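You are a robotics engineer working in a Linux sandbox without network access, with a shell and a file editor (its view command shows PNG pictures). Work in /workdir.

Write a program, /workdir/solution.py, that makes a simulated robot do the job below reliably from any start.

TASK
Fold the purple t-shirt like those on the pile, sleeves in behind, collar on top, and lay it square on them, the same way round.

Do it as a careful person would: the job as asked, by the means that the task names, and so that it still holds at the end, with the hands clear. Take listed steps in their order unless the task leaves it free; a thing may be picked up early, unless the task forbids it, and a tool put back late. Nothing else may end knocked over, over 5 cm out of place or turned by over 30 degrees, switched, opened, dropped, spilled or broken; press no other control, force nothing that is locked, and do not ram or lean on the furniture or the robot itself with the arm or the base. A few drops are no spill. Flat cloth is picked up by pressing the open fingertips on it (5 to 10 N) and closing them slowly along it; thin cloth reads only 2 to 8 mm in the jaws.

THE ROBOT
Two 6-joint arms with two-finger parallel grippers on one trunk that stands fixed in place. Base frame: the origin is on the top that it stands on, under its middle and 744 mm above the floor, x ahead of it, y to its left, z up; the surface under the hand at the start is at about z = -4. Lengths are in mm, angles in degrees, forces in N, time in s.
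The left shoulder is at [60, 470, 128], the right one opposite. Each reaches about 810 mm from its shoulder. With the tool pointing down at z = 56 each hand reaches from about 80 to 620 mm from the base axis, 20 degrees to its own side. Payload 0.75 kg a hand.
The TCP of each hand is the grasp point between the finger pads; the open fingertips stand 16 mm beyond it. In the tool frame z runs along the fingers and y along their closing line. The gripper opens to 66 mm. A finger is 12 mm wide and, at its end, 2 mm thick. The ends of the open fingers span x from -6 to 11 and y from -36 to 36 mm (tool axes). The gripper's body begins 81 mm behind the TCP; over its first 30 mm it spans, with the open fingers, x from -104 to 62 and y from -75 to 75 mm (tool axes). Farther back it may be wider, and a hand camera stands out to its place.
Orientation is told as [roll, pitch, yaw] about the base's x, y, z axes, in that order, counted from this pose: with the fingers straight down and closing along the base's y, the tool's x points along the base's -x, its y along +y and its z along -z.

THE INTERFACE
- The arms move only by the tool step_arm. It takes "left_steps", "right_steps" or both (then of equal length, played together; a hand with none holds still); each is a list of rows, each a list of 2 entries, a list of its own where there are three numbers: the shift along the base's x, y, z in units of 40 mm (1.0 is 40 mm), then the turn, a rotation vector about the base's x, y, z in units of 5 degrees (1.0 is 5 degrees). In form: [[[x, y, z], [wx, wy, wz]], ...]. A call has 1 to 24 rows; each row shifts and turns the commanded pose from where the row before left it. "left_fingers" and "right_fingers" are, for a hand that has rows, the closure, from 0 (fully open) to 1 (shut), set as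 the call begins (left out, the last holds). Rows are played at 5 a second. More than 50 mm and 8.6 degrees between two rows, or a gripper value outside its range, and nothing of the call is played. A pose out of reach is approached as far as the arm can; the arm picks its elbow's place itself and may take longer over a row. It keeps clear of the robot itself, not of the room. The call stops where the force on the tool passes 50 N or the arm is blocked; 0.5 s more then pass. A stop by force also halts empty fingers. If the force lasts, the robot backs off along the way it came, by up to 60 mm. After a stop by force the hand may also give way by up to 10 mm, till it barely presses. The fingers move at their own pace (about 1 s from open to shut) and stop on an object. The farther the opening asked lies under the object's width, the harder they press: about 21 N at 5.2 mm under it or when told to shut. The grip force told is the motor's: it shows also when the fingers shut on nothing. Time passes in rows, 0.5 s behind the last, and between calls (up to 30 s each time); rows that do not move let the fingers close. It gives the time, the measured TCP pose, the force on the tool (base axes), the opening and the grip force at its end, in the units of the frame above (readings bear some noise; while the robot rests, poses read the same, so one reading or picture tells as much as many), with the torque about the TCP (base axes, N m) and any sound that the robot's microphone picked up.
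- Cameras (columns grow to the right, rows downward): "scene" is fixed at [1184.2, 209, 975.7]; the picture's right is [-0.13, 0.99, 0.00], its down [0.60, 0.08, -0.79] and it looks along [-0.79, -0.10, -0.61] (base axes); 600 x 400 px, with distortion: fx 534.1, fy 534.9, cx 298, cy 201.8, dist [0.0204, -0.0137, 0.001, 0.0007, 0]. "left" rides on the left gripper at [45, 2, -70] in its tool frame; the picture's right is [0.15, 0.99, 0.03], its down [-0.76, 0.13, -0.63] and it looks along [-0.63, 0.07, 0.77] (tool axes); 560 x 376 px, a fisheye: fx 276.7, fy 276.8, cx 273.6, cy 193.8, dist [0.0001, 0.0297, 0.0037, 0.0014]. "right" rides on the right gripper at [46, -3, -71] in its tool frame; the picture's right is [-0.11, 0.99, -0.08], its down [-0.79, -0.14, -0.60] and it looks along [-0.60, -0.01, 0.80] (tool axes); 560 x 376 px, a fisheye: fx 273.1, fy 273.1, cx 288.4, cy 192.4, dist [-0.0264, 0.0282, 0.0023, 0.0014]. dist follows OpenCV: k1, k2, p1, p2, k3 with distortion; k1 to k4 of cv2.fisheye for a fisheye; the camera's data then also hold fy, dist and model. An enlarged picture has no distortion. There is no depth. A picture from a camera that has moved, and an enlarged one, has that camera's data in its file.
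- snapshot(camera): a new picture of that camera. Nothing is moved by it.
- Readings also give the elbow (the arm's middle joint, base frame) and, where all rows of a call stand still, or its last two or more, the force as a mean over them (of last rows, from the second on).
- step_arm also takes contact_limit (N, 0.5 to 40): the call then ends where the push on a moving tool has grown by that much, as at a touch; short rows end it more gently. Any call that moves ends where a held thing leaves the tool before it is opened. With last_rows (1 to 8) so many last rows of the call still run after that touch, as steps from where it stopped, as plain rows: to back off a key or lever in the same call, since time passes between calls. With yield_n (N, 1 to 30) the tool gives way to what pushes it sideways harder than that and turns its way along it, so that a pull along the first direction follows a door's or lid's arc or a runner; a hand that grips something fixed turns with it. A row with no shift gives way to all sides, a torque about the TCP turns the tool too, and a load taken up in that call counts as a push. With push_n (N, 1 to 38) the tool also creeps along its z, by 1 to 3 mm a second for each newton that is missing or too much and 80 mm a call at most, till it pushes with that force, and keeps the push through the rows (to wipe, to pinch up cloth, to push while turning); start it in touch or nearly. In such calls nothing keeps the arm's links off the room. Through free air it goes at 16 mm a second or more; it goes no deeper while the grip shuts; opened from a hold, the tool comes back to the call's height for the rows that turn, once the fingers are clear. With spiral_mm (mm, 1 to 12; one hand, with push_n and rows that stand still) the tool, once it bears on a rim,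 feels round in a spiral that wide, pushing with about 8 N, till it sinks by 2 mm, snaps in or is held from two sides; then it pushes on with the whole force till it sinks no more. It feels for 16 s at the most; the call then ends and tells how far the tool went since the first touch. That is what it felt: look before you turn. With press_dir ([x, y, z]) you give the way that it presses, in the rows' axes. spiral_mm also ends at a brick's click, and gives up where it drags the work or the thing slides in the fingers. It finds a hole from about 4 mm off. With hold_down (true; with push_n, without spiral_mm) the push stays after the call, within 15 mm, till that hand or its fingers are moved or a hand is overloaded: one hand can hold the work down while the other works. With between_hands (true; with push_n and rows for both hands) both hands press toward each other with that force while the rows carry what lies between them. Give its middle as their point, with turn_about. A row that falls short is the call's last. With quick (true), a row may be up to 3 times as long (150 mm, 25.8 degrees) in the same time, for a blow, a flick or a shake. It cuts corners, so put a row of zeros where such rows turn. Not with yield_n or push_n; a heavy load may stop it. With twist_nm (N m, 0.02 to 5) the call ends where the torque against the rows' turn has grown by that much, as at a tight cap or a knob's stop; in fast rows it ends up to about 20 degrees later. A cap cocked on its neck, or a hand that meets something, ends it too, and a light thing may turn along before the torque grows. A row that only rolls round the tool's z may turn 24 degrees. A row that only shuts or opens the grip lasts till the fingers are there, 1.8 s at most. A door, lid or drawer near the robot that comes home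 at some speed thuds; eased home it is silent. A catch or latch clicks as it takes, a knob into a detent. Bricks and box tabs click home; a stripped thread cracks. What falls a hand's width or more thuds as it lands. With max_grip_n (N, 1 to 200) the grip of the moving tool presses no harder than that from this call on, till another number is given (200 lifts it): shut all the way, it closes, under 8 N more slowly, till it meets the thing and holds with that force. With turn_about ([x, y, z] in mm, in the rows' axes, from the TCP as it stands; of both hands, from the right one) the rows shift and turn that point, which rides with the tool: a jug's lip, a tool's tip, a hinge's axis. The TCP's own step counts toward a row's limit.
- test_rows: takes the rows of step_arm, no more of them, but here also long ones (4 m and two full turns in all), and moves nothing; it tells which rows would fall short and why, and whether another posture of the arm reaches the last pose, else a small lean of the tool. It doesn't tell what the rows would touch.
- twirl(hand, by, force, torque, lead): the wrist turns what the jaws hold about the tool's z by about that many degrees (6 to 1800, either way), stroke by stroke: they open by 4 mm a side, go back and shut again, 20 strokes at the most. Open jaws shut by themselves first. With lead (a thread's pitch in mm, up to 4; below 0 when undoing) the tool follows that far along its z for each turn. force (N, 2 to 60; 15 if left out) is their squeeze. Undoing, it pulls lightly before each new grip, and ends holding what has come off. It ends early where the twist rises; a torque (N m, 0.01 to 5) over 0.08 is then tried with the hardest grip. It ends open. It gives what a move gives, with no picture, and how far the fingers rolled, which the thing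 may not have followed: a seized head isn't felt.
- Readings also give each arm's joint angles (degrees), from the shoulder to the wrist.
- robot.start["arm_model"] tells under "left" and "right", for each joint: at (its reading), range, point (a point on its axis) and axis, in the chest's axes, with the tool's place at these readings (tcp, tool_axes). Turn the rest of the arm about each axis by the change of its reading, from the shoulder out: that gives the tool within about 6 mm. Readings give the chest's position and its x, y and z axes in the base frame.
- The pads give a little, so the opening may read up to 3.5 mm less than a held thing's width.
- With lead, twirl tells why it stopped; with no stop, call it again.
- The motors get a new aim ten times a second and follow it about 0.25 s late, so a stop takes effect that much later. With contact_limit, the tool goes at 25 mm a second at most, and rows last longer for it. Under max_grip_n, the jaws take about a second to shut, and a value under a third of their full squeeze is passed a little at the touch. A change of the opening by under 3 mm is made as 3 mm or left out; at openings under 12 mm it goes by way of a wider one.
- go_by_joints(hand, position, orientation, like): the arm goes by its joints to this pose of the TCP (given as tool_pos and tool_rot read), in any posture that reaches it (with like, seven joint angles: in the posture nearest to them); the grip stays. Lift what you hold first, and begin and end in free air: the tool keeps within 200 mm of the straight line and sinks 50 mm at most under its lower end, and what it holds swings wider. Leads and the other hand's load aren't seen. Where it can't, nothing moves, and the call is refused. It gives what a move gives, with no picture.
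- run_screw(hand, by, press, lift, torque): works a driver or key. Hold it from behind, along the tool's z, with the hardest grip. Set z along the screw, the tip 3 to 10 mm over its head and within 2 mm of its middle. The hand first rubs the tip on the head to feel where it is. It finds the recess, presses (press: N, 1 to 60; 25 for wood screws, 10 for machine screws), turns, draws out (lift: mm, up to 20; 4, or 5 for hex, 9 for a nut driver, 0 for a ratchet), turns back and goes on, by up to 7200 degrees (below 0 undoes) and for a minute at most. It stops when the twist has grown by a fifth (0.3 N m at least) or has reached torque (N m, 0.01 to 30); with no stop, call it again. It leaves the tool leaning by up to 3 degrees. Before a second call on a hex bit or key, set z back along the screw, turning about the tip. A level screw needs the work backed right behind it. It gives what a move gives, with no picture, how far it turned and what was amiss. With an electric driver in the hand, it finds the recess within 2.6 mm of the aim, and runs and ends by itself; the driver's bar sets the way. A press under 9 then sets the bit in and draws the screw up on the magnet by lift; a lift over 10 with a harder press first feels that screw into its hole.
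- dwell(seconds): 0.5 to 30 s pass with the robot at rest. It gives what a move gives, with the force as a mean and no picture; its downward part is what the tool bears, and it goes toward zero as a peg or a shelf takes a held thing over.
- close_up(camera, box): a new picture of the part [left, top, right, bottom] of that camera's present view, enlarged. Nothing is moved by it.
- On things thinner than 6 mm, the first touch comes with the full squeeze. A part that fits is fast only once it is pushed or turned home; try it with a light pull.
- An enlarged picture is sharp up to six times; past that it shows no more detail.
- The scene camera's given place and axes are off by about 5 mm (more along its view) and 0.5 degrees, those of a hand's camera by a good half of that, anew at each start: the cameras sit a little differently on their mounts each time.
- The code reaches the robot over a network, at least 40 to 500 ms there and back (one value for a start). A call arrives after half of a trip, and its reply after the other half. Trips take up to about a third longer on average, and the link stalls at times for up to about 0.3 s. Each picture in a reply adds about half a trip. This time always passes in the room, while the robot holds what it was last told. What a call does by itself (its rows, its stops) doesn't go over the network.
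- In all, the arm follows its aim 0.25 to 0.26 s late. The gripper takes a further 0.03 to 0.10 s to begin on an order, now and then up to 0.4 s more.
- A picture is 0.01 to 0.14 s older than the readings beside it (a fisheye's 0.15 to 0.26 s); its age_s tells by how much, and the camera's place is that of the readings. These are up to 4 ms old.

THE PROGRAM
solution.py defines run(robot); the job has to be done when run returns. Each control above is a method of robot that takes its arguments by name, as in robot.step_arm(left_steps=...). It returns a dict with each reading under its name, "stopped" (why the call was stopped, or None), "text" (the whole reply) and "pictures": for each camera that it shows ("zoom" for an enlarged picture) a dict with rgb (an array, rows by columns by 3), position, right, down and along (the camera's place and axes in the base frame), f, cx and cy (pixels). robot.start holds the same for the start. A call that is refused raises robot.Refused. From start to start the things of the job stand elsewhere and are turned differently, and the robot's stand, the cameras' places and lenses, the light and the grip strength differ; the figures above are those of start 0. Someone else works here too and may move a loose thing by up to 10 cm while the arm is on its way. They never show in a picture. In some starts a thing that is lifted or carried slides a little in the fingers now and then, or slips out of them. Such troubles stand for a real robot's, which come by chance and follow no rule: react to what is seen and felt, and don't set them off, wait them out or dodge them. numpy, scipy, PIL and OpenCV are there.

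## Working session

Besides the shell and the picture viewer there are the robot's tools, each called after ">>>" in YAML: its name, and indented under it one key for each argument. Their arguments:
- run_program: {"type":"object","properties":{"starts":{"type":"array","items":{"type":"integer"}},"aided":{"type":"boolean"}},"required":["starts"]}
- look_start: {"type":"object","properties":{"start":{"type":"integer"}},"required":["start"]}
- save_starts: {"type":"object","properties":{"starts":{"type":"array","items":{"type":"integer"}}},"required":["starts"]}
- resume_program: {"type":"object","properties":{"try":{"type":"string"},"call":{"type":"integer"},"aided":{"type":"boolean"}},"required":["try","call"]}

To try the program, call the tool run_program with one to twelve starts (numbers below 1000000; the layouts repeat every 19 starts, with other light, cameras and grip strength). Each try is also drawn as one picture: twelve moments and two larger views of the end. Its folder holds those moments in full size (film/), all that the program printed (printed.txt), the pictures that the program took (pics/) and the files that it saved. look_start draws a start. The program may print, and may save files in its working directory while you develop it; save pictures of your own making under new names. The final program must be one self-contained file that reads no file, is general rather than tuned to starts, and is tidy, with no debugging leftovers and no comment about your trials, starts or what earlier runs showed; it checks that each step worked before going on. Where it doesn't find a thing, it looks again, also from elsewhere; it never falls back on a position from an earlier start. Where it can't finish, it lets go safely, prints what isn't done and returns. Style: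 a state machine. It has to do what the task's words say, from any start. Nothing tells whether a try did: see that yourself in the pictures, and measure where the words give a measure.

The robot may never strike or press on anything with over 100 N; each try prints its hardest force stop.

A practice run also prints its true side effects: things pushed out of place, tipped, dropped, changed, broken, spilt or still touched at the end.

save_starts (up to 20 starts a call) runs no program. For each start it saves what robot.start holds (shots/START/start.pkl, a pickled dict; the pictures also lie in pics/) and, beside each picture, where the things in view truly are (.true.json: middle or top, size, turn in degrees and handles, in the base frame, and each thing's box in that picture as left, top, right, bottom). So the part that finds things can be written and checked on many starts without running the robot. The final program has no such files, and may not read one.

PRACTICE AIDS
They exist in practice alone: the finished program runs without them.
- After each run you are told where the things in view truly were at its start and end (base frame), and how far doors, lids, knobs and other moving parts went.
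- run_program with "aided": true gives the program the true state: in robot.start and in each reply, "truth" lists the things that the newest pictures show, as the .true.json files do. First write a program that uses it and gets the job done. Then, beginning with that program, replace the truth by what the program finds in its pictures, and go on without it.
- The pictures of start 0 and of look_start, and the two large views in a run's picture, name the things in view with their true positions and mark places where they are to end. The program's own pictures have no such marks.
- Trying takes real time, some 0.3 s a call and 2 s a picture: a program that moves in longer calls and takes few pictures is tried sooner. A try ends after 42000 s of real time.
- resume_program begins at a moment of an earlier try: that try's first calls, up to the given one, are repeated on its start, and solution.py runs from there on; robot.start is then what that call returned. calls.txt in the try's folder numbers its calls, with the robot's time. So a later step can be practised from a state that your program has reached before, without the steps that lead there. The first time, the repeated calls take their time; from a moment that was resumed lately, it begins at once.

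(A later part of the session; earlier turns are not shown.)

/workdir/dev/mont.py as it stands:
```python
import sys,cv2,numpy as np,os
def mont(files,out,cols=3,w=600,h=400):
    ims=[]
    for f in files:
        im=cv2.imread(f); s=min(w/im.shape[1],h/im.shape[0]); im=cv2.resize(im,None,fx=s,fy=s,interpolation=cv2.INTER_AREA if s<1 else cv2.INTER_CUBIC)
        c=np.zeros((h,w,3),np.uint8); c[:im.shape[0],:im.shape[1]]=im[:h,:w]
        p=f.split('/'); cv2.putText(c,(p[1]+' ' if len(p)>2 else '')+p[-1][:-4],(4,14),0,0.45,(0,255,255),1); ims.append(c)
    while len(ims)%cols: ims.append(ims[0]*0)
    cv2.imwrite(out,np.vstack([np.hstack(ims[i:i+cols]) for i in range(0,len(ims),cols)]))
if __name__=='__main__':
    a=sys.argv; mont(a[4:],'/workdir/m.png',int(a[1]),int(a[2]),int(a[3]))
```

```bash
cd /workdir && cat dev/st.sh && cat dev/x2.py && for s in 190 191 192 195; do echo "=== $s"; grep -E "STATE|SETBACK|PRINT|TROUBLE" runs/020_start$s/log.txt | cut -c1-200; done
```

```text
for d in $(ls -d /workdir/runs/$1_start* | sort -V); do echo "== ${d##*start}: $(grep -E 'STATE|SETBACK|LIMIT|ERROR' $d/log.txt | grep -v -E 'STATE (inspect|prepare|check)' | sed 's/STATE //; s/; the commanded.*//; s/stopped in row//' | tr '\n' ';')"; done
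def tomap(p): return np.stack([(600-np.asarray(p)[...,1])/2,(680-np.asarray(p)[...,0])/2],-1)-1
def save_map(J,R,tag):
    t=R.shirt(); im=(J.overhead.colours[::-1,::-1,::-1]*250).clip(0,255).astype(np.uint8).copy()
    if t:
        for i,p in enumerate(t['own_corners']+[t['neck']]): cv2.circle(im,tuple(tomap(p).astype(int).tolist()),2,[(0,0,255),(0,160,255),(255,0,0),(255,200,0),(0,200,0)][i],-1)
    cv2.putText(im,tag+(' %.2f top %d'%(t['lies_open'],t['top_z']) if t else ''),(110,95),0,.5,(0,0,255),1)
    log('LOOK',tag,area(J.mask),t and {k:t[k] for k in ('own_corners','neck','top_z','lies_open')})
    cv2.imwrite('map%02d.png'%R.k,im[60:390,60:540])
def spy_on(cls,name,fmt):
    f=getattr(cls,name)
    def g(*a,**k):
        r=f(*a,**k); log('  ',name,fmt(a,r)); return r
    setattr(cls,name,g)
spy_on(Worker,'stretch',lambda a,r:round(r))
spy_on(Job,'site',lambda a,r:(r.origin,r.angle))
spy_on(Oblong,'__init__',lambda a,r:(a[0].size,a[0].frame.origin,round(a[0].frame.angle),'beyond %.0f'%a[0].beyond(a[0].rim).max()))
spy_on(Shirt,'__init__',lambda a,r:(round(a[0].score),a[0].frame.angle))
_so=slide_of
def slide_of(*a):
    r=_so(*a); log('   slide_of',a[3],r,SPY[0].shirt() and SPY[0].shirt()['own_corners'][:2]); return r
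SPY=[None]
def zoom(R,st,centre,half=230):
    p=st['pictures']['scene']; d=np.array(centre,float)-p['position']; z=d@p['along']
    u,v=p['cx']+p['f']*(d@p['right'])/z,p['cy']+p['f']*(d@p['down'])/z; w=p['f']*half/z; h=w*2/3
    u=np.clip(u,w,600-w); v=np.clip(v,h,400-h); R.close_up(camera='scene',box=[int(u-w),int(v-h),int(u+w),int(v+h)])
_move=Hands.move
def _m(self,route,**k):
    tr=[round(float(self.trouble(p))) for p in route]
    if max(tr)>0: log('   TROUBLE',tr,route[int(np.argmax(tr))])
    _move(self,route,**k)
    if np.max(k.get('pace',45))<40 and len(route)>1: log('   landed',{h:(p,self.tip(h)-p[:3]) for h,p in route[-1].items()})
Hands.move=_m
_flaws=flaws
def flaws(l,m):
    r=_flaws(l,m); log('CHECK',' '.join('%s=%.0f'%(k.split()[0],v[0]) for k,v in m.items()),'BAD' if r else 'ok')
    if 'turned' in m:
        J=SPY[1]; zoom(SPY[0],SPY[0].start,np.r_[J.pile.frame.origin,50]); SPY.append(1)
        if len(SPY)-2<VARIANT.get('cycles',0): return ['forced']
        if len(SPY)-2>=VARIANT.get('most',9): return []
    return r
_cs=collar_strength
def collar_strength(*a):
    r=_cs(*a); log('   collar',round(float(r),3)); return r
_cal=calibrate
def calibrate(*a):
    r=_cal(*a); log('   inliers',r); return r
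_step=Job.step; _survey=Worker.survey; _run=run; LAST=['start']
def step(J,state):
    R=SPY[0]; SPY[1:2]=[J]; k=R.k
    if time.time()-R.t0>WALL: log('LIMIT',state); raise GiveUp('wall')
    log('STATE',state); nxt=_step(J,state)
    if R.k>k and state!='prepare': save_map(J,R,LAST[0])
    if not state.startswith(('check','prepare')): LAST[0]=state
    if state=='prepare': pickle.dump({h:J.hands.arms[h].errors for h in HANDS},open('errors.pkl','wb'))
    return nxt
def survey(*a,**k):
    R=SPY[0]; R.k+=1; R.tag='%02d%s'%(R.k,LAST[0])
    try: return _survey(*a,**k)
    finally: R.tag=''
Job.step=step; Worker.survey=survey
def print(*a):
    log('SETBACK' if a[0].startswith('Setback') else 'PRINT',*a)
    if a[0].startswith(('Done','Not done')): builtins.print(*a)
def run(robot):
    VARIANT.update(variant(start_no())); log(VARIANT)
    pickle.dump({k:v for k,v in robot.start.items()},open('start.pkl','wb'))
    SPY[0]=Spy(robot); _run(SPY[0])
=== 190
STATE prepare
STATE check_shirt
STATE spread
STATE check_shirt
STATE lay_sideways
   TROUBLE [1] {'left': array([ 462. , -130. ,   -6.9,  -32.7,   37. ,  -23.8]), 'right': array([ 134. , -232. ,   -3.9,   17.3,    0. ,    0. ])}
   TROUBLE [5] {'left': array([ 462. , -130. ,  -10.9,  -32.7,   37. ,  -23.8]), 'right': array([ 134. , -232. ,   -3.6,   17.3,    0. ,    0. ])}
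   TROUBLE [10] {'left': array([ 462. , -130. ,  -15.4,  -32.7,   37. ,  -23.8]), 'right': array([ 134. , -232. ,   -3. ,   17.3,    0. ,    0. ])}
   TROUBLE [13] {'left': array([ 462. , -130. ,  -18.5,  -32.7,   37. ,  -23.8]), 'right': array([ 134. , -232. ,   -2.8,   17.3,    0. ,    0. ])}
   TROUBLE [15] {'left': array([ 462. , -130. ,  -21. ,  -32.7,   37. ,  -23.8]), 'right': array([ 134. , -232. ,   -2. ,   17.3,    0. ,    0. ])}
   TROUBLE [17] {'left': array([ 462. , -130. ,  -22.9,  -32.7,   37. ,  -23.8]), 'right': array([ 134. , -232. ,   -1.7,   17.3,    0. ,    0. ])}
   TROUBLE [17] {'left': array([ 462. , -130. ,  -22.9,  -32.7,   37. ,  -23.8]), 'right': array([ 134. , -232. ,   -1.7,   17.3,    0. ,    0. ])}
STATE check_shirt
STATE lay_sideways
STATE check_shirt
STATE lay_sideways
STATE check_shirt
STATE fold_first_side
SETBACK Setback in fold_first_side: a pose was out of reach
STATE recover
STATE check_shirt
STATE spread
STATE check_shirt
STATE lay_sideways
STATE check_shirt
STATE fold_first_side
STATE check_first_side
PRINT Not good enough after fold_first_side: width at the hem (184)
STATE check_shirt
STATE lay_sideways
STATE check_shirt
STATE fold_first_side
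STATE check_first_side
STATE fold_second_side
STATE check_strip
STATE halve
STATE check_packet
STATE stack
STATE check_stack
PRINT the purple t-shirt is on the pile, but not neatly: forced
STATE unstack
STATE check_shirt
STATE spread
PRINT Not done: the purple t-shirt is not folded and not on the pile (wall).
=== 191
STATE prepare
STATE check_shirt
STATE spread
STATE check_shirt
STATE lay_sideways
STATE check_shirt
STATE fold_first_side
STATE check_first_side
PRINT Not good enough after fold_first_side: neck off the middle (56)
STATE check_shirt
STATE lay_sideways
STATE check_shirt
STATE fold_first_side
STATE check_first_side
STATE fold_second_side
STATE check_strip
STATE halve
STATE check_packet
STATE stack
   TROUBLE [4, 0] {'left': array([267.8, -40. ,  36. ,   2.6, -12.3,   5.5]), 'right': array([127. , -46.4,  36. ,  12.6,  10.4,   8.5])}
   TROUBLE [2] {'left': array([267.8, -40. ,   4.5,   2.6, -12.3,   5.5]), 'right': array([127. , -46.4,  -0.7,  12.6,  10.4,   8.5])}
   TROUBLE [3] {'left': array([267.8, -40. ,   7.2,   2.6, -12.3,   5.5]), 'right': array([127. , -46.4,  -1.5,  12.6,  10.4,   8.5])}
   TROUBLE [2] {'left': array([267.8, -40. ,   5.5,   2.6, -12.3,   5.5]), 'right': array([127. , -46.4,  -1.5,  12.6,  10.4,   8.5])}
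   TROUBLE [2] {'left': array([267.4, -30.1,   5.5,   2.6, -12.3,   5.5]), 'right': array([126.5, -36.4,  -1.5,  12.6,  10.4,   8.5])}
STATE check_stack
PRINT the purple t-shirt is on the pile, but not neatly: forced
STATE unstack
STATE check_shirt
STATE spread
STATE check_shirt
STATE spread
STATE check_shirt
STATE turn_round
STATE check_shirt
STATE lay_sideways
STATE check_shirt
STATE lay_sideways
STATE check_shirt
STATE fold_first_side
STATE check_first_side
STATE fold_second_side
PRINT Not done: the purple t-shirt is not folded and not on the pile (wall).
=== 192
STATE prepare
STATE check_shirt
STATE spread
STATE check_shirt
STATE lay_sideways
   TROUBLE [1] {'left': array([ 320. ,   42. ,   -0.5, -164. ,  -11.5,   -3.3]), 'right': array([ 90. , -24. ,   4.2,  16. , -15.4,  -4.4])}
   TROUBLE [2] {'left': array([ 320. ,   42. ,   -0.3, -164. ,  -11.5,   -3.3]), 'right': array([ 90. , -24. ,   6.7,  16. , -15.4,  -4.4])}
   TROUBLE [2] {'left': array([ 320. ,   42. ,   -0.3, -164. ,  -11.5,   -3.3]), 'right': array([ 90. , -24. ,   6.7,  16. , -15.4,  -4.4])}
STATE check_shirt
STATE lay_sideways
STATE check_shirt
STATE fold_first_side
STATE check_first_side
STATE fold_second_side
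STATE check_strip
STATE halve
STATE check_packet
STATE stack
STATE check_stack
PRINT the purple t-shirt is on the pile, but not neatly: forced
STATE unstack
STATE check_shirt
STATE spread
STATE check_shirt
STATE spread
SETBACK Setback in spread: the right hand holds no cloth
STATE recover
SETBACK Setback in recover: stopped in row 1 (right hand): the force on the tool passed its limit at 61 N (the readings are from after the stop); the commanded pose is now the measured one
STATE recover
STATE check_shirt
STATE spread
STATE check_shirt
STATE spread
STATE check_shirt
STATE spread
STATE check_shirt
STATE shake_out
STATE check_shirt
STATE spread
STATE check_shirt
STATE spread
PRINT Not done: the purple t-shirt is not folded and not on the pile (wall).
=== 195
STATE prepare
STATE check_shirt
STATE spread
STATE check_shirt
STATE lay_sideways
STATE check_shirt
STATE lay_sideways
STATE check_shirt
STATE lay_sideways
STATE check_shirt
STATE fold_first_side
STATE check_first_side
STATE fold_second_side
STATE check_strip
STATE halve
   TROUBLE [1] {'left': array([129.6, 128.9,  29.1,   3.2,  16. , -27.7]), 'right': array([270.4, 136.6,  26.1,   3.2,   0. ,  16. ])}
STATE check_packet
STATE stack
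STATE check_stack
PRINT the purple t-shirt is on the pile, but not neatly: forced
STATE unstack
STATE check_shirt
STATE spread
STATE check_shirt
STATE spread
STATE check_shirt
STATE spread
   TROUBLE [1] {'left': array([124. , 310. ,  -9.1, -76.9,  -0.9,   3.9]), 'right': array([ 138. , -118. ,   -9.5,   79.7,    0. ,    0. ])}
   TROUBLE [1] {'left': array([124. , 310. ,  -9.5, -76.9,  -0.9,   3.9]), 'right': array([ 138. , -118. ,  -13.5,   79.7,    0. ,    0. ])}
STATE check_shirt
STATE spread
   TROUBLE [1] {'left': array([126. , 310. , -13.1, -77.4,  -0.9,   3.9]), 'right': array([ 120. , -128. ,    9.5,   74.8,    0. ,    0. ])}
STATE check_shirt
STATE spread
STATE check_shirt
STATE shake_out
STATE check_shirt
PRINT Not done: the purple t-shirt is not folded and not on the pile (wall).
```

```bash
cd /workdir && sh dev/st.sh 020; for d in $(ls -d runs/020_start* | sort -V); do echo "=== $d"; grep -E "CHECK" $d/log.txt | cut -c1-200; done
```

```text
== 190: spread;lay_sideways;lay_sideways;lay_sideways;fold_first_side;SETBACK Setback in fold_first_side: a pose was out of reach;recover;spread;lay_sideways;fold_first_side;lay_sideways;fold_first_side;fold_second_side;halve;stack;unstack;spread;LIMIT check_shirt;
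== 191: spread;lay_sideways;fold_first_side;lay_sideways;fold_first_side;fold_second_side;halve;stack;unstack;spread;spread;turn_round;lay_sideways;lay_sideways;fold_first_side;fold_second_side;LIMIT check_strip;
== 192: spread;lay_sideways;lay_sideways;fold_first_side;fold_second_side;halve;stack;unstack;spread;spread;SETBACK Setback in spread: the right hand holds no cloth;recover;SETBACK Setback in recover:  1 (right hand): the force on the tool passed its limit at 61 N (the readings are from after the stop);recover;spread;spread;spread;shake_out;spread;spread;LIMIT check_shirt;
== 195: spread;lay_sideways;lay_sideways;lay_sideways;fold_first_side;fold_second_side;halve;stack;unstack;spread;spread;spread;spread;spread;shake_out;LIMIT spread;
== 196: spread;lay_sideways;lay_sideways;lay_sideways;fold_first_side;lay_sideways;fold_first_side;lay_sideways;fold_first_side;lay_sideways;fold_first_side;lay_sideways;fold_first_side;fold_second_side;halve;stack;LIMIT check_stack;
== 197: spread;lay_sideways;fold_first_side;lay_sideways;fold_first_side;fold_second_side;halve;stack;unstack;spread;turn_round;lay_sideways;fold_first_side;fold_second_side;LIMIT check_strip;
== 198: spread;lay_sideways;turn_round;lay_sideways;lay_sideways;fold_first_side;fold_second_side;halve;stack;unstack;spread;spread;spread;spread;spread;LIMIT check_shirt;
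== 200: spread;lay_sideways;lay_sideways;fold_first_side;fold_second_side;halve;stack;unstack;spread;spread;turn_round;lay_sideways;fold_first_side;LIMIT check_first_side;
== 201: spread;lay_sideways;lay_sideways;lay_sideways;fold_first_side;fold_second_side;halve;stack;unstack;spread;spread;spread;spread;spread;shake_out;LIMIT check_shirt;
== 204: spread;lay_sideways;lay_sideways;fold_first_side;fold_second_side;halve;stack;unstack;spread;spread;lay_sideways;lay_sideways;lay_sideways;lay_sideways;fold_first_side;LIMIT check_first_side;
== 206: spread;lay_sideways;lay_sideways;lay_sideways;fold_first_side;fold_second_side;halve;stack;unstack;spread;spread;spread;spread;spread;shake_out;LIMIT check_shirt;
== 207: spread;lay_sideways;lay_sideways;fold_first_side;fold_second_side;halve;stack;unstack;spread;spread;SETBACK Setback in spread: the right hand holds no cloth;recover;spread;SETBACK Setback in spread: the right hand holds no cloth;recover;spread;SETBACK Setback in spread: the right hand holds no cloth;recover;spread;SETBACK Setback in spread: the right hand holds no cloth;recover;shake_out;spread;spread;LIMIT check_shirt;
=== runs/020_start190
CHECK outline=1367 front=0 neck=9 width=184 BAD
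CHECK outline=1407 front=0 neck=3 width=181 ok
CHECK width=-2 sticking=4 ok
CHECK length=-9 width=0 sticking=4 ok
CHECK edge=17 size=31 turned=3 sticking=8 print=5 print's=118 collar=12 BAD
=== runs/020_start191
CHECK outline=1349 front=0 neck=56 width=141 BAD
CHECK outline=1390 front=0 neck=-7 width=156 ok
CHECK width=3 sticking=7 ok
CHECK length=-6 width=9 sticking=3 ok
CHECK edge=22 size=13 turned=0 sticking=6 print=-15 print's=126 collar=-9 BAD
CHECK outline=1389 front=0 neck=-7 width=152 ok
=== runs/020_start192
CHECK outline=1389 front=0 neck=-4 width=146 ok
CHECK width=4 sticking=4 ok
CHECK length=-16 width=9 sticking=6 ok
CHECK edge=22 size=38 turned=3 sticking=12 print=32 print's=128 collar=27 BAD
=== runs/020_start195
CHECK outline=1441 front=0 neck=-0 width=147 ok
CHECK width=3 sticking=8 ok
CHECK length=-12 width=6 sticking=7 ok
CHECK edge=20 size=18 turned=1 sticking=9 print=0 print's=133 collar=3 BAD
=== runs/020_start196
CHECK outline=1319 front=0 neck=4 width=147 BAD
CHECK outline=1156 front=0 neck=-5 width=150 BAD
CHECK outline=1145 front=0 neck=-5 width=134 BAD
CHECK outline=1073 front=0 neck=-14 width=144 BAD
CHECK outline=1163 front=0 neck=-20 width=147 ok
CHECK width=-2 sticking=8 ok
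CHECK length=-10 width=11 sticking=5 ok
=== runs/020_start197
CHECK outline=1293 front=0 neck=-1 width=131 BAD
CHECK outline=1366 front=0 neck=5 width=151 ok
CHECK width=4 sticking=11 ok
CHECK length=-8 width=10 sticking=2 ok
CHECK edge=24 size=28 turned=-2 sticking=8 print=-7 print's=131 collar=-9 BAD
CHECK outline=1410 front=0 neck=2 width=139 ok
=== runs/020_start198
CHECK outline=1427 front=0 neck=-10 width=157 ok
CHECK width=4 sticking=4 ok
CHECK length=-13 width=8 sticking=6 ok
CHECK edge=15 size=16 turned=1 sticking=4 print=17 print's=117 collar=24 BAD
=== runs/020_start200
CHECK outline=1446 front=0 neck=2 width=154 ok
CHECK width=3 sticking=3 ok
CHECK length=-9 width=7 sticking=4 ok
CHECK edge=15 size=17 turned=2 sticking=12 print=15 print's=126 collar=0 ok
=== runs/020_start201
CHECK outline=1455 front=0 neck=4 width=139 ok
CHECK width=2 sticking=3 ok
CHECK length=-8 width=1 sticking=6 ok
CHECK edge=20 size=25 turned=6 sticking=11 print=13 print's=119 collar=-9 BAD
=== runs/020_start204
CHECK outline=1392 front=0 neck=-8 width=149 ok
CHECK width=-9 sticking=6 ok
CHECK length=-15 width=-5 sticking=8 ok
CHECK edge=12 size=9 turned=3 sticking=8 print=30 print's=126 collar=6 BAD
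=== runs/020_start206
CHECK outline=1460 front=0 neck=-1 width=161 ok
CHECK width=4 sticking=3 ok
CHECK length=-4 width=8 sticking=4 ok
CHECK edge=18 size=18 turned=-2 sticking=9 print=13 print's=128 collar=9 ok
=== runs/020_start207
CHECK outline=1399 front=0 neck=-5 width=148 ok
CHECK width=-11 sticking=6 ok
CHECK length=-14 width=-2 sticking=2 ok
CHECK edge=17 size=18 turned=10 sticking=9 print=23 print's=125 collar=18 BAD
```

```bash
cd /workdir && cat src/e_cloth.py && cat dev/v6.py dev/v7.py
```

```text
# ---------------------------------------------------------- handling cloth

PINCH_OPENING, RELEASE_OPENING, PINCH_FORCE, GRIPS = 43.0, 30.0, 9.0, (17.0, 14.0)
HOVER, TAUT = 110.0, 3.5


def inward_of(places):
    """For each hand's place, the way toward the other hand's."""
    middle = np.mean([place[:2] for place in places.values()], 0)
    return {hand: unit(middle - place[:2]) for hand, place in places.items()}


class Worker(Hands):
    """Looking, pinching, stretching and letting go."""

    def __init__(self, robot):
        super().__init__(robot)
        self.twist = {}

    def view(self, hand):
        picture = self.robot.snapshot(camera=hand)["pictures"][hand]
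        return HandView(picture, self.arms[hand], self.reading)

    def scene(self):
        return View(self.robot.snapshot(camera="scene")["pictures"]["scene"])

    def outward(self, hand, x, y, z, turn, lean):
        """A pose given for the left hand, mirrored for the right; turn counts from the arm's line."""
        place = np.array([x, SIDE[hand] * y])
        way = unit(place - self.arms[hand].shoulder[:2])
        return np.r_[place, z, bearing(way) + SIDE[hand] * turn, lean * way]

    def go_outward(self, *pose, **options):
        self.move([{hand: self.outward(hand, *pose) for hand in HANDS}], pace=90, **options)

    def stand_by(self, **options):
        self.go_outward(280, 240, 300, -40, 0, **options)

    def calibrate(self):
        views = {hand: [] for hand in HANDS}
        for pose in ((300, 240, 300, -26, 0), (200, 190, 170, -32, 0), (250, 140, 150, -70, 10),
                     (330, 230, 300, -108, 0), (300, 190, 480, -155, 38), (185, 265, 590, -156, 58)):
            self.go_outward(*pose, opening=FULL_OPENING)
            for hand in HANDS:
                views[hand].append(self.view(hand))
        for hand in HANDS:
            calibrate(self.arms[hand], views[hand])
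        return [views[hand][index] for index in (-1, -2) for hand in HANDS]

    def rise(self):
        if min(self.pose(hand)[2] for hand in HANDS) < 350:
            self.go_outward(280, 250, 300, -80, 0, opening=FULL_OPENING)

    def survey(self, places):
        """Pictures from both hands at each of these places, high above the table."""
        self.rise()
        views = []
        for place in places:
            self.go_outward(*place, 505, -160, 53, opening=FULL_OPENING, rest=1)
            views += [self.view(hand) for hand in HANDS]
        return views[::-1]

    def view_over(self, hand, place):
        """A near picture, from right above a place."""
        self.rise()
        yaw = bearing(place - self.arms[hand].shoulder[:2]) - 156 * SIDE[hand]
        self.move([{hand: np.r_[place - 40 * heading(yaw), 375, yaw, -50 * heading(yaw)]}], pace=90, rest=1)
        return self.view(hand)

    def pinch_options(self, hand, spot, closing, turn=0.0, slack=0.02, scoop=0.0, flips=(-180, 0, 180)):
        """Poses that pinch at a spot along about this bearing and leave the wrist room for `turn`.

        With `scoop`, the fingers point that many degrees along the bearing, to get under an edge.
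        """
        outward = bearing(spot[:2] - self.arms[hand].shoulder[:2])
        yaw = outward - turn / 2 + wrap(closing - 90 - outward + turn / 2, 180)
        flip, off, lean = np.array(list(itertools.product(flips, range(-80, 81, 10), range(-56, 57, 4))), float).T
        yaws = yaw + flip + off
        poses = np.column_stack([np.tile(np.r_[spot, TABLE_Z][:3], (len(yaws), 1)), yaws,
                                 heading(yaws) * lean[:, None] + scoop * heading(closing + off)])
        costs = abs(lean) + slack * off ** 2 + 0.1 * abs(flip)
        costs += 3 * np.maximum(abs(yaws + turn - outward) - 140, 0)
        return poses, costs + 30 * self.strain(hand, poses + np.r_[0, 0, 60, 0, 0, 0])

    def plan_pinch(self, spots, closings, later, scoop=0.0):
        """Poses for two pinches, each hand that way round in which the stops `later(poses)` go best."""
        plans = []
        for flips in itertools.product((-180, 0, 180), repeat=2):
            options = {hand: self.pinch_options(hand, spots[hand], closings[hand], 0.0, 0.2, scoop, [flip])
                       for hand, flip in zip(HANDS, flips)}
            if not any(flips) or max(costs.min() for _, costs in options.values()) < 250:
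                poses, cost = self.choose(options)
                stops = later(poses)
                stops.append({hand: stop + [0, 0, HOVER, 0, 0, 0] for hand, stop in stops[-1].items()})
                route, effort = self.route(stops, poses)
                plans.append((cost + 1.5 * effort + 20 * max(map(self.trouble, route)), poses))
        return min(plans, key=lambda plan: plan[0])

    def press(self, hands, force):
        for _ in range(7):
            lacking = {hand: np.clip((force - self.force(hand)[2]) / 2, -4, 4) for hand in hands}
            if max(lacking.values()) < 1 and min(lacking.values()) > -3:
                return
            self.shift({hand: -UP * (lack + 0.5) for hand, lack in lacking.items()})

    def pinch(self, poses, opening=PINCH_OPENING, creeps=None):
        """Press the open fingers on the cloth and shut them, while the hands creep on to their poses."""
        creeps = {hand: np.r_[creeps[hand] if creeps else [0, 0], 0] for hand in poses}

        def at(rise, apart=0.0):
            return {hand: pose + np.r_[[0, SIDE[hand] * apart, rise] - creeps[hand], 0, 0, 0]
                    for hand, pose in poses.items()}

        self.stand_by(opening=opening)
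        apart = 70.0 * (len(poses) - 1)
        way_out, _ = self.route([at(HOVER), at(HOVER + 30, apart / 2), at(HOVER + 80, apart)], poses)
        self.move(way_out[::-1], pace=80)
        self.move([at(40), at(5)], pace=[35, 11])
        self.press(poses, PINCH_FORCE)
        by = max(map(norm, creeps.values()))
        self.shift(creeps, pace=by / 6 + 0.01, opening=0.0, max_grip_n=GRIPS[0], rest=4 * bool(by))
        if min(self.reading[hand + "_grasp_force"] for hand in poses) < 10:
            self.set_fingers(poses, 0.0, max_grip_n=GRIPS[1])
        self.check_hold(poses)

    def holds(self, hand):
        return 1.0 <= self.gap(hand) < 24.0

    def check_hold(self, hands):
        for hand in hands:
            if not self.holds(hand):
                raise Setback(f"the {hand} hand holds no cloth")

    def tension(self):
        """The pull between the hands, from the force across each arm, where friction is least."""
        way = unit((self.tip("left") - self.tip("right"))[:2])
        pull = share = 0.0
        for hand in HANDS:
            across = left_of(unit((self.tip(hand) - self.arms[hand].shoulder)[:2]))
            pull -= SIDE[hand] * (self.force(hand)[:2] @ across) * (way @ across)
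            share += (way @ across) ** 2
        return pull / share

    def pair(self, middle, height, angle, width, lean=(0, 0)):
        """A stop for the hands that hold the cloth; the angle is that from the right to the left."""
        return {hand: np.r_[middle + SIDE[hand] * heading(angle) * width / 2, height, angle + twist, lean]
                for hand, twist in self.twist.items()}

    def note_hold(self, hands, angle):
        self.twist = {hand: self.pose(hand)[3] - angle for hand in hands}

    def lift_pair(self, middle, height, angle):
        """Raise what both hands hold and turn it to this angle; gives the hands' distance."""
        left, right = (self.pose(hand)[:2] for hand in HANDS)
        width, first = norm(left - right), angle + wrap(bearing(left - right) - angle)
        self.note_hold(HANDS, first)
        start = (left + right) / 2
        self.go([self.pair(start + (middle - start) * min(1, 1.5 * part), 100 + (height - 100) * part,
                           first + (angle - first) * part, width - 10) for part in np.linspace(0, 1, 5)],
                pace=[25, 45, 45, 45, 45])
        self.check_hold(HANDS)
        return width - 10

    def stretch(self, middle, height, angle, width, widest):
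        """Part the hands till the cloth between them is taut; gives their distance then."""
        slack, step = 2.5, 24
        while width < widest:
            width = min(width + step, widest)
            self.go([self.pair(middle, height, angle, width)])
            pull = self.tension()
            if pull > slack + TAUT:
                break
            slack, step = min(slack + 0.3, pull), 12 if pull > slack + TAUT / 2 else 24
        self.check_hold(HANDS)
        return norm(self.tip("left") - self.tip("right"))

    def trail_out(self, hand):
        """Let the shirt hang from one hand, draw it out across the table's middle, and let go."""
        here, side = self.pose(hand), SIDE[hand]
        first, last = (-170, 20) if side * self.pile.frame.origin[1] > 0 else (-20, 250)
        self.go([{hand: np.r_[here[:2], max(here[2], 200), here[3], 0, 0]}], pace=25)
        self.go([{hand: self.outward(hand, 250, y, z, 0, 0)} for y, z in
                 ((np.clip(side * here[1], -150, 250), 480), (first, 480), (first, 330), (last, 20))], pace=40)
        self.let_go([hand])

    def let_go(self, hands, opening=RELEASE_OPENING):
        """Open, lifting a leaning hand's lower finger clear, and draw back along the fingers."""
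        axes = {hand: tool_of(self.pose(hand))[1] for hand in hands}
        self.shift({hand: UP * opening / 2 * abs(axes[hand][2, 1]) for hand in hands}, opening=opening)
        back = {hand: self.pose(hand) + np.r_[-45 * axes[hand][:, 2] + 8 * UP, 0, 0, 0] for hand in hands}
        self.go([back, {hand: pose + [0, 25 * SIDE[hand], 80 * (pose[2] < 300), 0, 0, 0]
                        for hand, pose in back.items()}], pace=[20, 45])

    def retire(self):
        """Leave the hands open and clear of everything."""
        try:
            if any(self.gap(hand) < RELEASE_OPENING or self.pose(hand)[2] < HOVER for hand in HANDS):
                self.let_go(HANDS)
            self.go_outward(300, 330, 300, -20, 0, opening=FULL_OPENING)
        except Setback as setback:
            print(f"The hands could not be drawn back fully: {setback}")


"""v6.py RUN scale [starts]: strip, packet, close look at the pile (with the true pile)"""
from load import *
run,k=sys.argv[1],float(sys.argv[2])
starts=sys.argv[3:] or sorted((d.split('start')[-1] for d in glob.glob(f'/workdir/runs/{run}_start*')),key=int)
SZ={'fold_second_side':(8,470),'halve':(14,300)}
Hh=330; rows=[]
def pile_view(d,k,which=-1):
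    st=pickle.load(open(d+'/start.pkl','rb')); E=pickle.load(open(d+'/errors.pkl','rb'))
    S=[s for s in shots(d) if s['cam']!='scene' and not s['tag'] and 'check_stack' in s['who']]
    n=len(np.arange(-165,165,1/k))
    if not S: return np.zeros((n,n,3),np.uint8)
    s=S[which]; A=Arm(s['cam'],st); A.errors=E[s['cam']]; V=HandView(s,A,s['read'])
    P=max((t for t in s['truth'] if 'folded' in t['name']),key=lambda t:t['centre'][2]); T=[t for t in s['truth'] if 'purple' in t['name']][0]
    F=Frame(P['centre'],P['yaw']+90); a=-np.arange(-165,165,1/k); loc=np.stack(np.meshgrid(a,a,indexing='ij'),-1)
    im=(np.nan_to_num(sample(V.colours,V.project(at_height(F.to_table(loc),P['centre'][2]+22))))[...,::-1]*300).clip(0,255).astype(np.uint8).copy()
    px=lambda p:tuple(((165-np.asarray(p)[::-1])*k).round().astype(int).tolist())
    cv2.rectangle(im,px([114.5,94.5]),px([-114.5,-94.5]),(0,255,0),1)
    for i,p in enumerate(T['own_corners']+[T['neck']]): cv2.circle(im,px(F.to_local(p[:2])),3,[(0,0,255),(0,160,255),(255,0,0),(255,200,0),(0,200,0)][i],-1)
    cv2.putText(im,'%d/%d'%(T['centre'][2]-P['centre'][2]-11,T['top_z']-P['centre'][2]-11),(3,13),0,.45,(0,0,230),1)
    return im
for s in starts:
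    d=f'/workdir/runs/{run}_start{s}'; L=looks(d); ims=[]
    for t in SZ:
        z,w=SZ[t]; c=[x for x in L if x[2:]==t]
        if not c: ims.append(np.zeros((len(np.arange(0,Hh,1/k)),len(np.arange(0,w,1/k)),3),np.uint8)); continue
        V,T=L[c[-1]]; O=Overhead(V,TABLE_Z+z); P=GRID[O.shirt()]; m=np.round((P.min(0)+P.max(0))/2)
        C=Canvas(O,k,(m[0]-Hh/2,m[0]+Hh/2),(m[1]-w/2,m[1]+w/2),300); C.truth(T); ims.append(C.im)
        if t!='halve': C.text(s+' '+' '.join(str(v) for v in eval(open(d+'/log.txt').readline()).values()))
    ims.append(pile_view(d,k))
    h=min(i.shape[0] for i in ims); rows.append(np.hstack([i[:h] for i in ims]))
h,w=min(r.shape[0] for r in rows),min(r.shape[1] for r in rows)
grid([r[:h,:w] for r in rows],max(1,2000//w))
"""v7.py RUN scale starts... : every look of these starts"""
from load import *
run,k=sys.argv[1],float(sys.argv[2]); ims=[]; cols=int(2000/(480*k))
for s in sys.argv[3:]:
    s,*span=s.split(':'); d=f'/workdir/runs/{run}_start{s}'; L=looks(d); row=[]
    for t,(V,T) in L.items():
        if span and not int(span[0])<=int(t[:2])<=int(span[1]) or not span and (t[2:] in('start','stack')): continue
        O=Overhead(V,TABLE_Z+4); P=GRID[O.shirt()]; m=np.round((P.min(0)+P.max(0))/2) if len(P) else np.array([250,0])
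        C=Canvas(O,k,(m[0]-220,m[0]+220),(m[1]-240,m[1]+240),300); C.truth(T); C.text(s+' '+t[:12]+' %d,%d'%tuple(m)); row.append(C.im[:int(440*k)-1,:int(480*k)-1])
    ims+=row+([row[0]*0]*(-len(row)%cols) if not span else [])
grid(ims,cols)
```

```bash
cd /workdir/dev && sed -i 's/V,T=L\[c\[-1\]\]/V,T=L[c[int(os.environ.get("W",-1))]]/; s/^from load import \*/from load import *\nimport os/' v6.py && W=0 python v6.py 020 0.88
```

```text
(no output)
```

View /workdir/m.png

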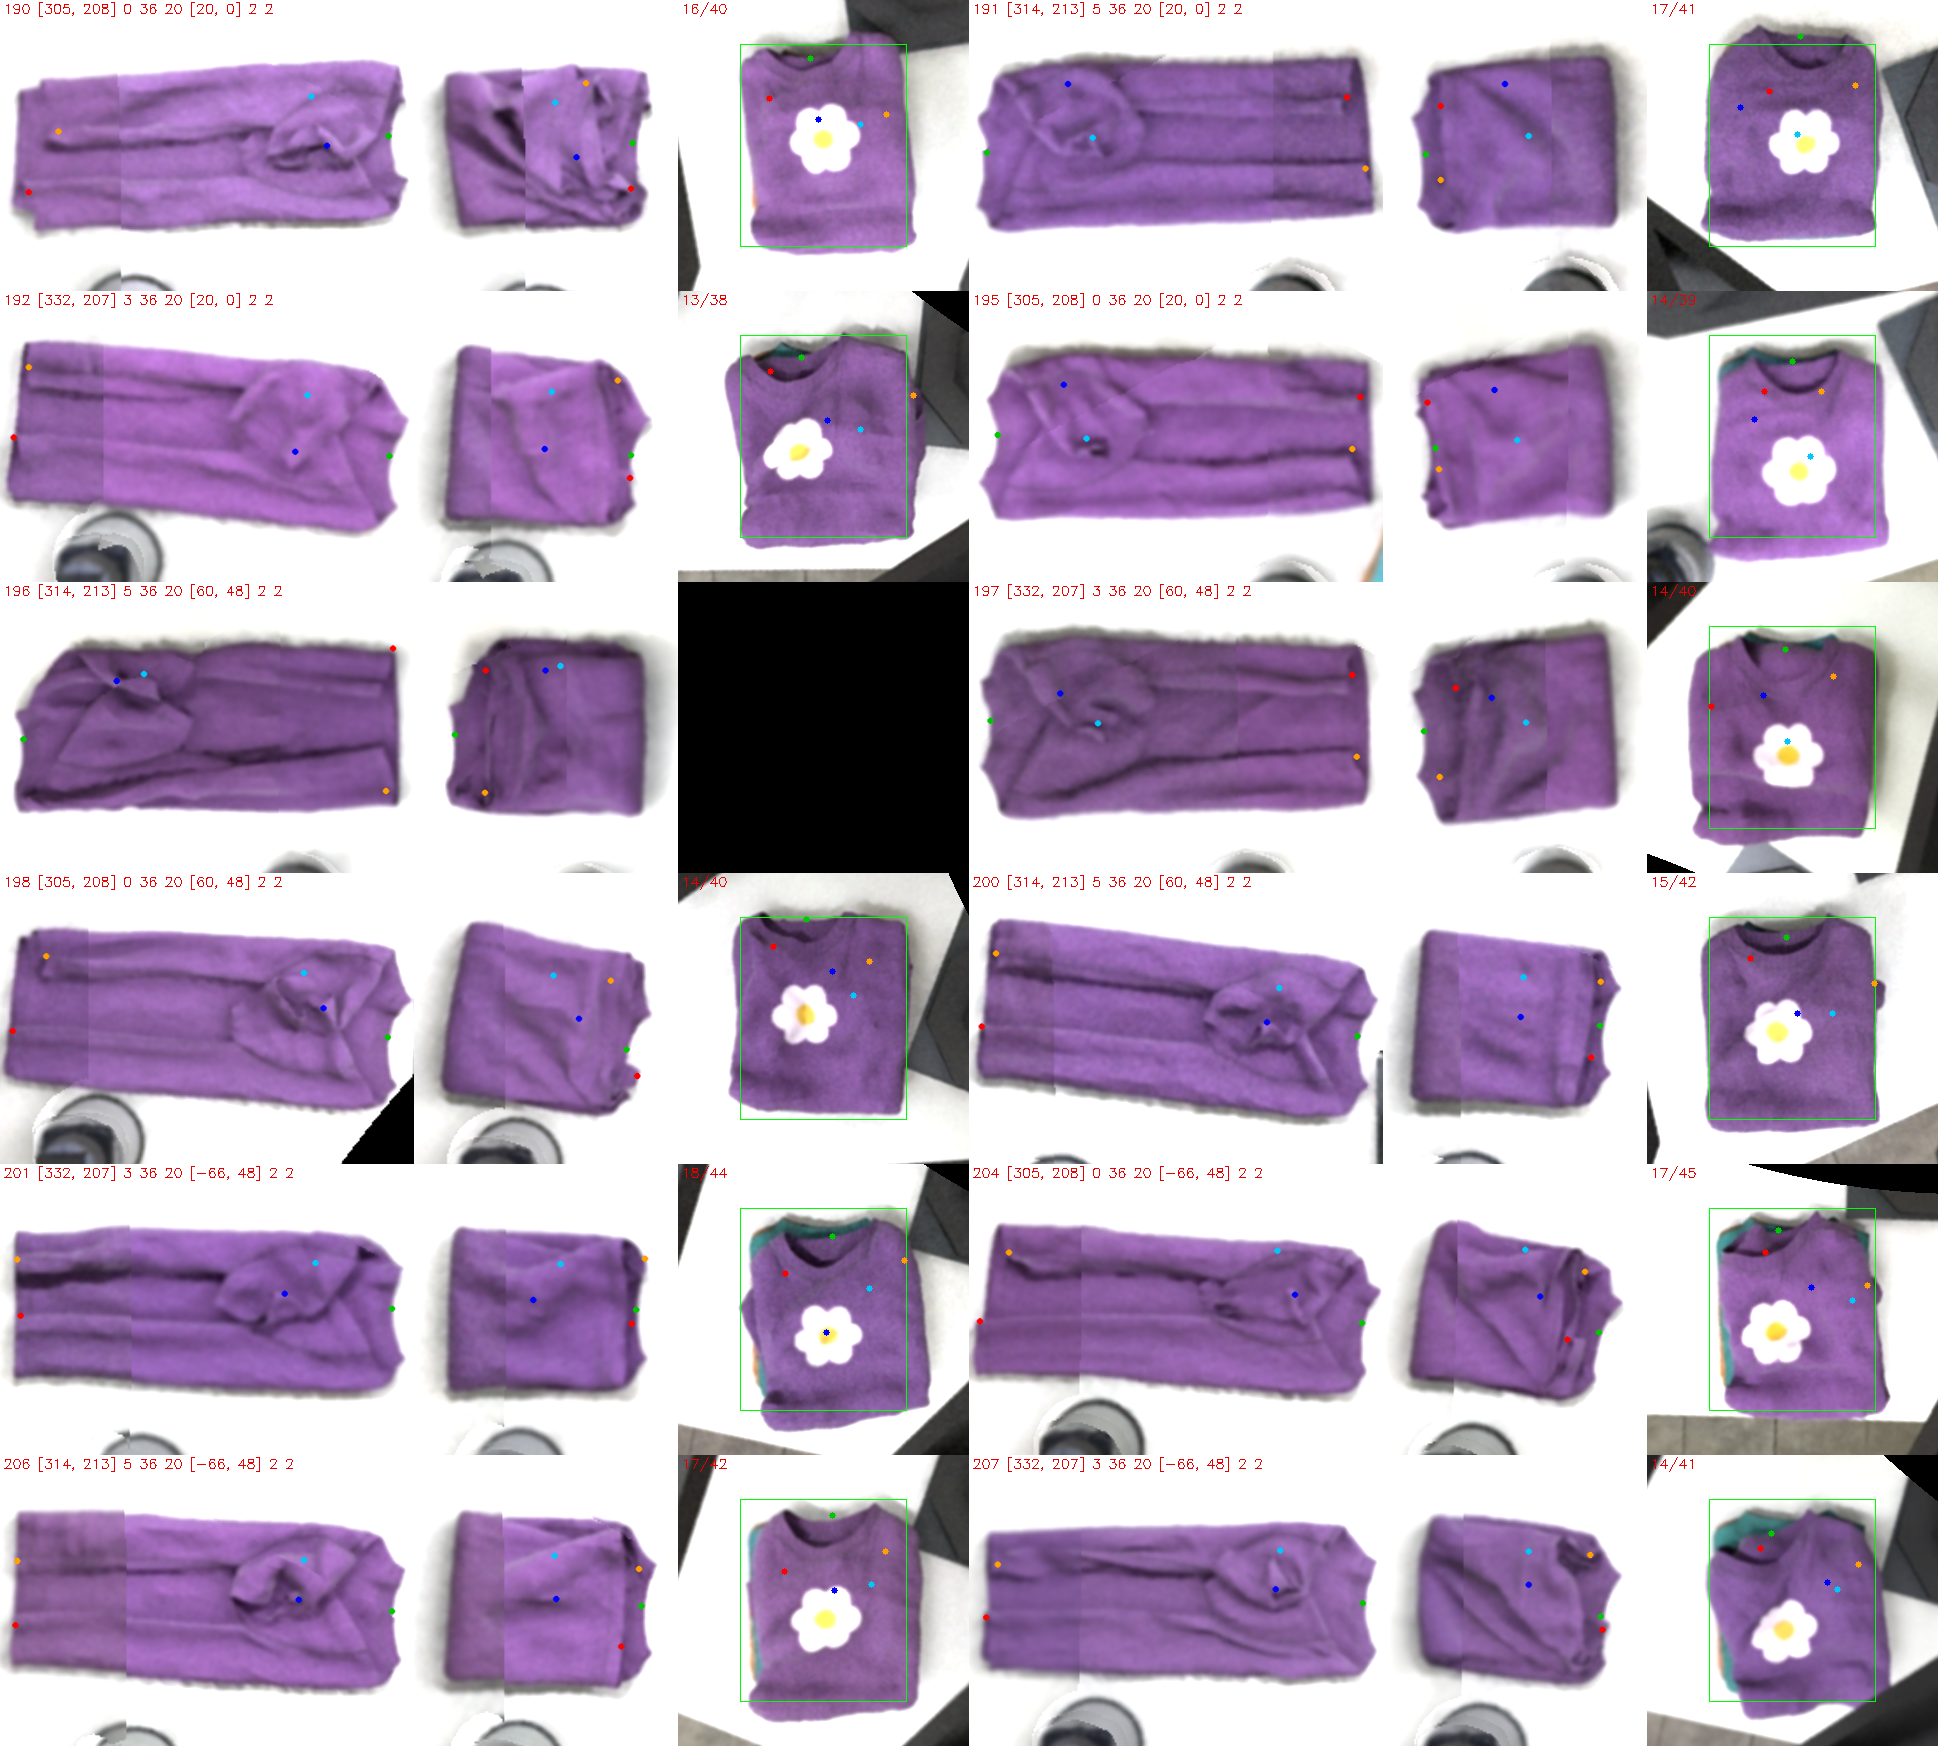

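```bash
cd /workdir/dev && cat t22.py && python t22.py 020 2>&1 | cut -c1-220 | head -60; cd /workdir; python dev/mont.py 4 480 320 $(ls runs/020_start*/pics/*zoom.png)
```

```text
from load import *
for run in sys.argv[1:]:
  for d in sorted(glob.glob(f'/workdir/runs/{run}_start*'),key=lambda d:int(d.split('start')[-1])):
    last=None; out=[]; lw=''
    with open(d+'/shots.pkl','rb') as f:
        while True:
            try: s=pickle.load(f)
            except EOFError: break
            P=[t for t in s['truth'] or [] if 'folded' in t['name']]
            if len(P)<2: continue
            P=max(P,key=lambda t:t['centre'][2]); c=np.r_[P['centre'][:2],P['yaw']]
            w='#%d %s'%(s['n'],s['tag'] or s['who'].split('<')[-1])
            if last is not None and norm(c-last)>2.5: out.append('%s..%s %s'%(lw,w,c-last))
            last=c; lw=w
    if out: print(d[14:],out)
020_start191 ['#177 step..#192 step [-25.  15.   3.]']
020_start198 ['#192 step..#206 step [22.  9.  4.]']
```

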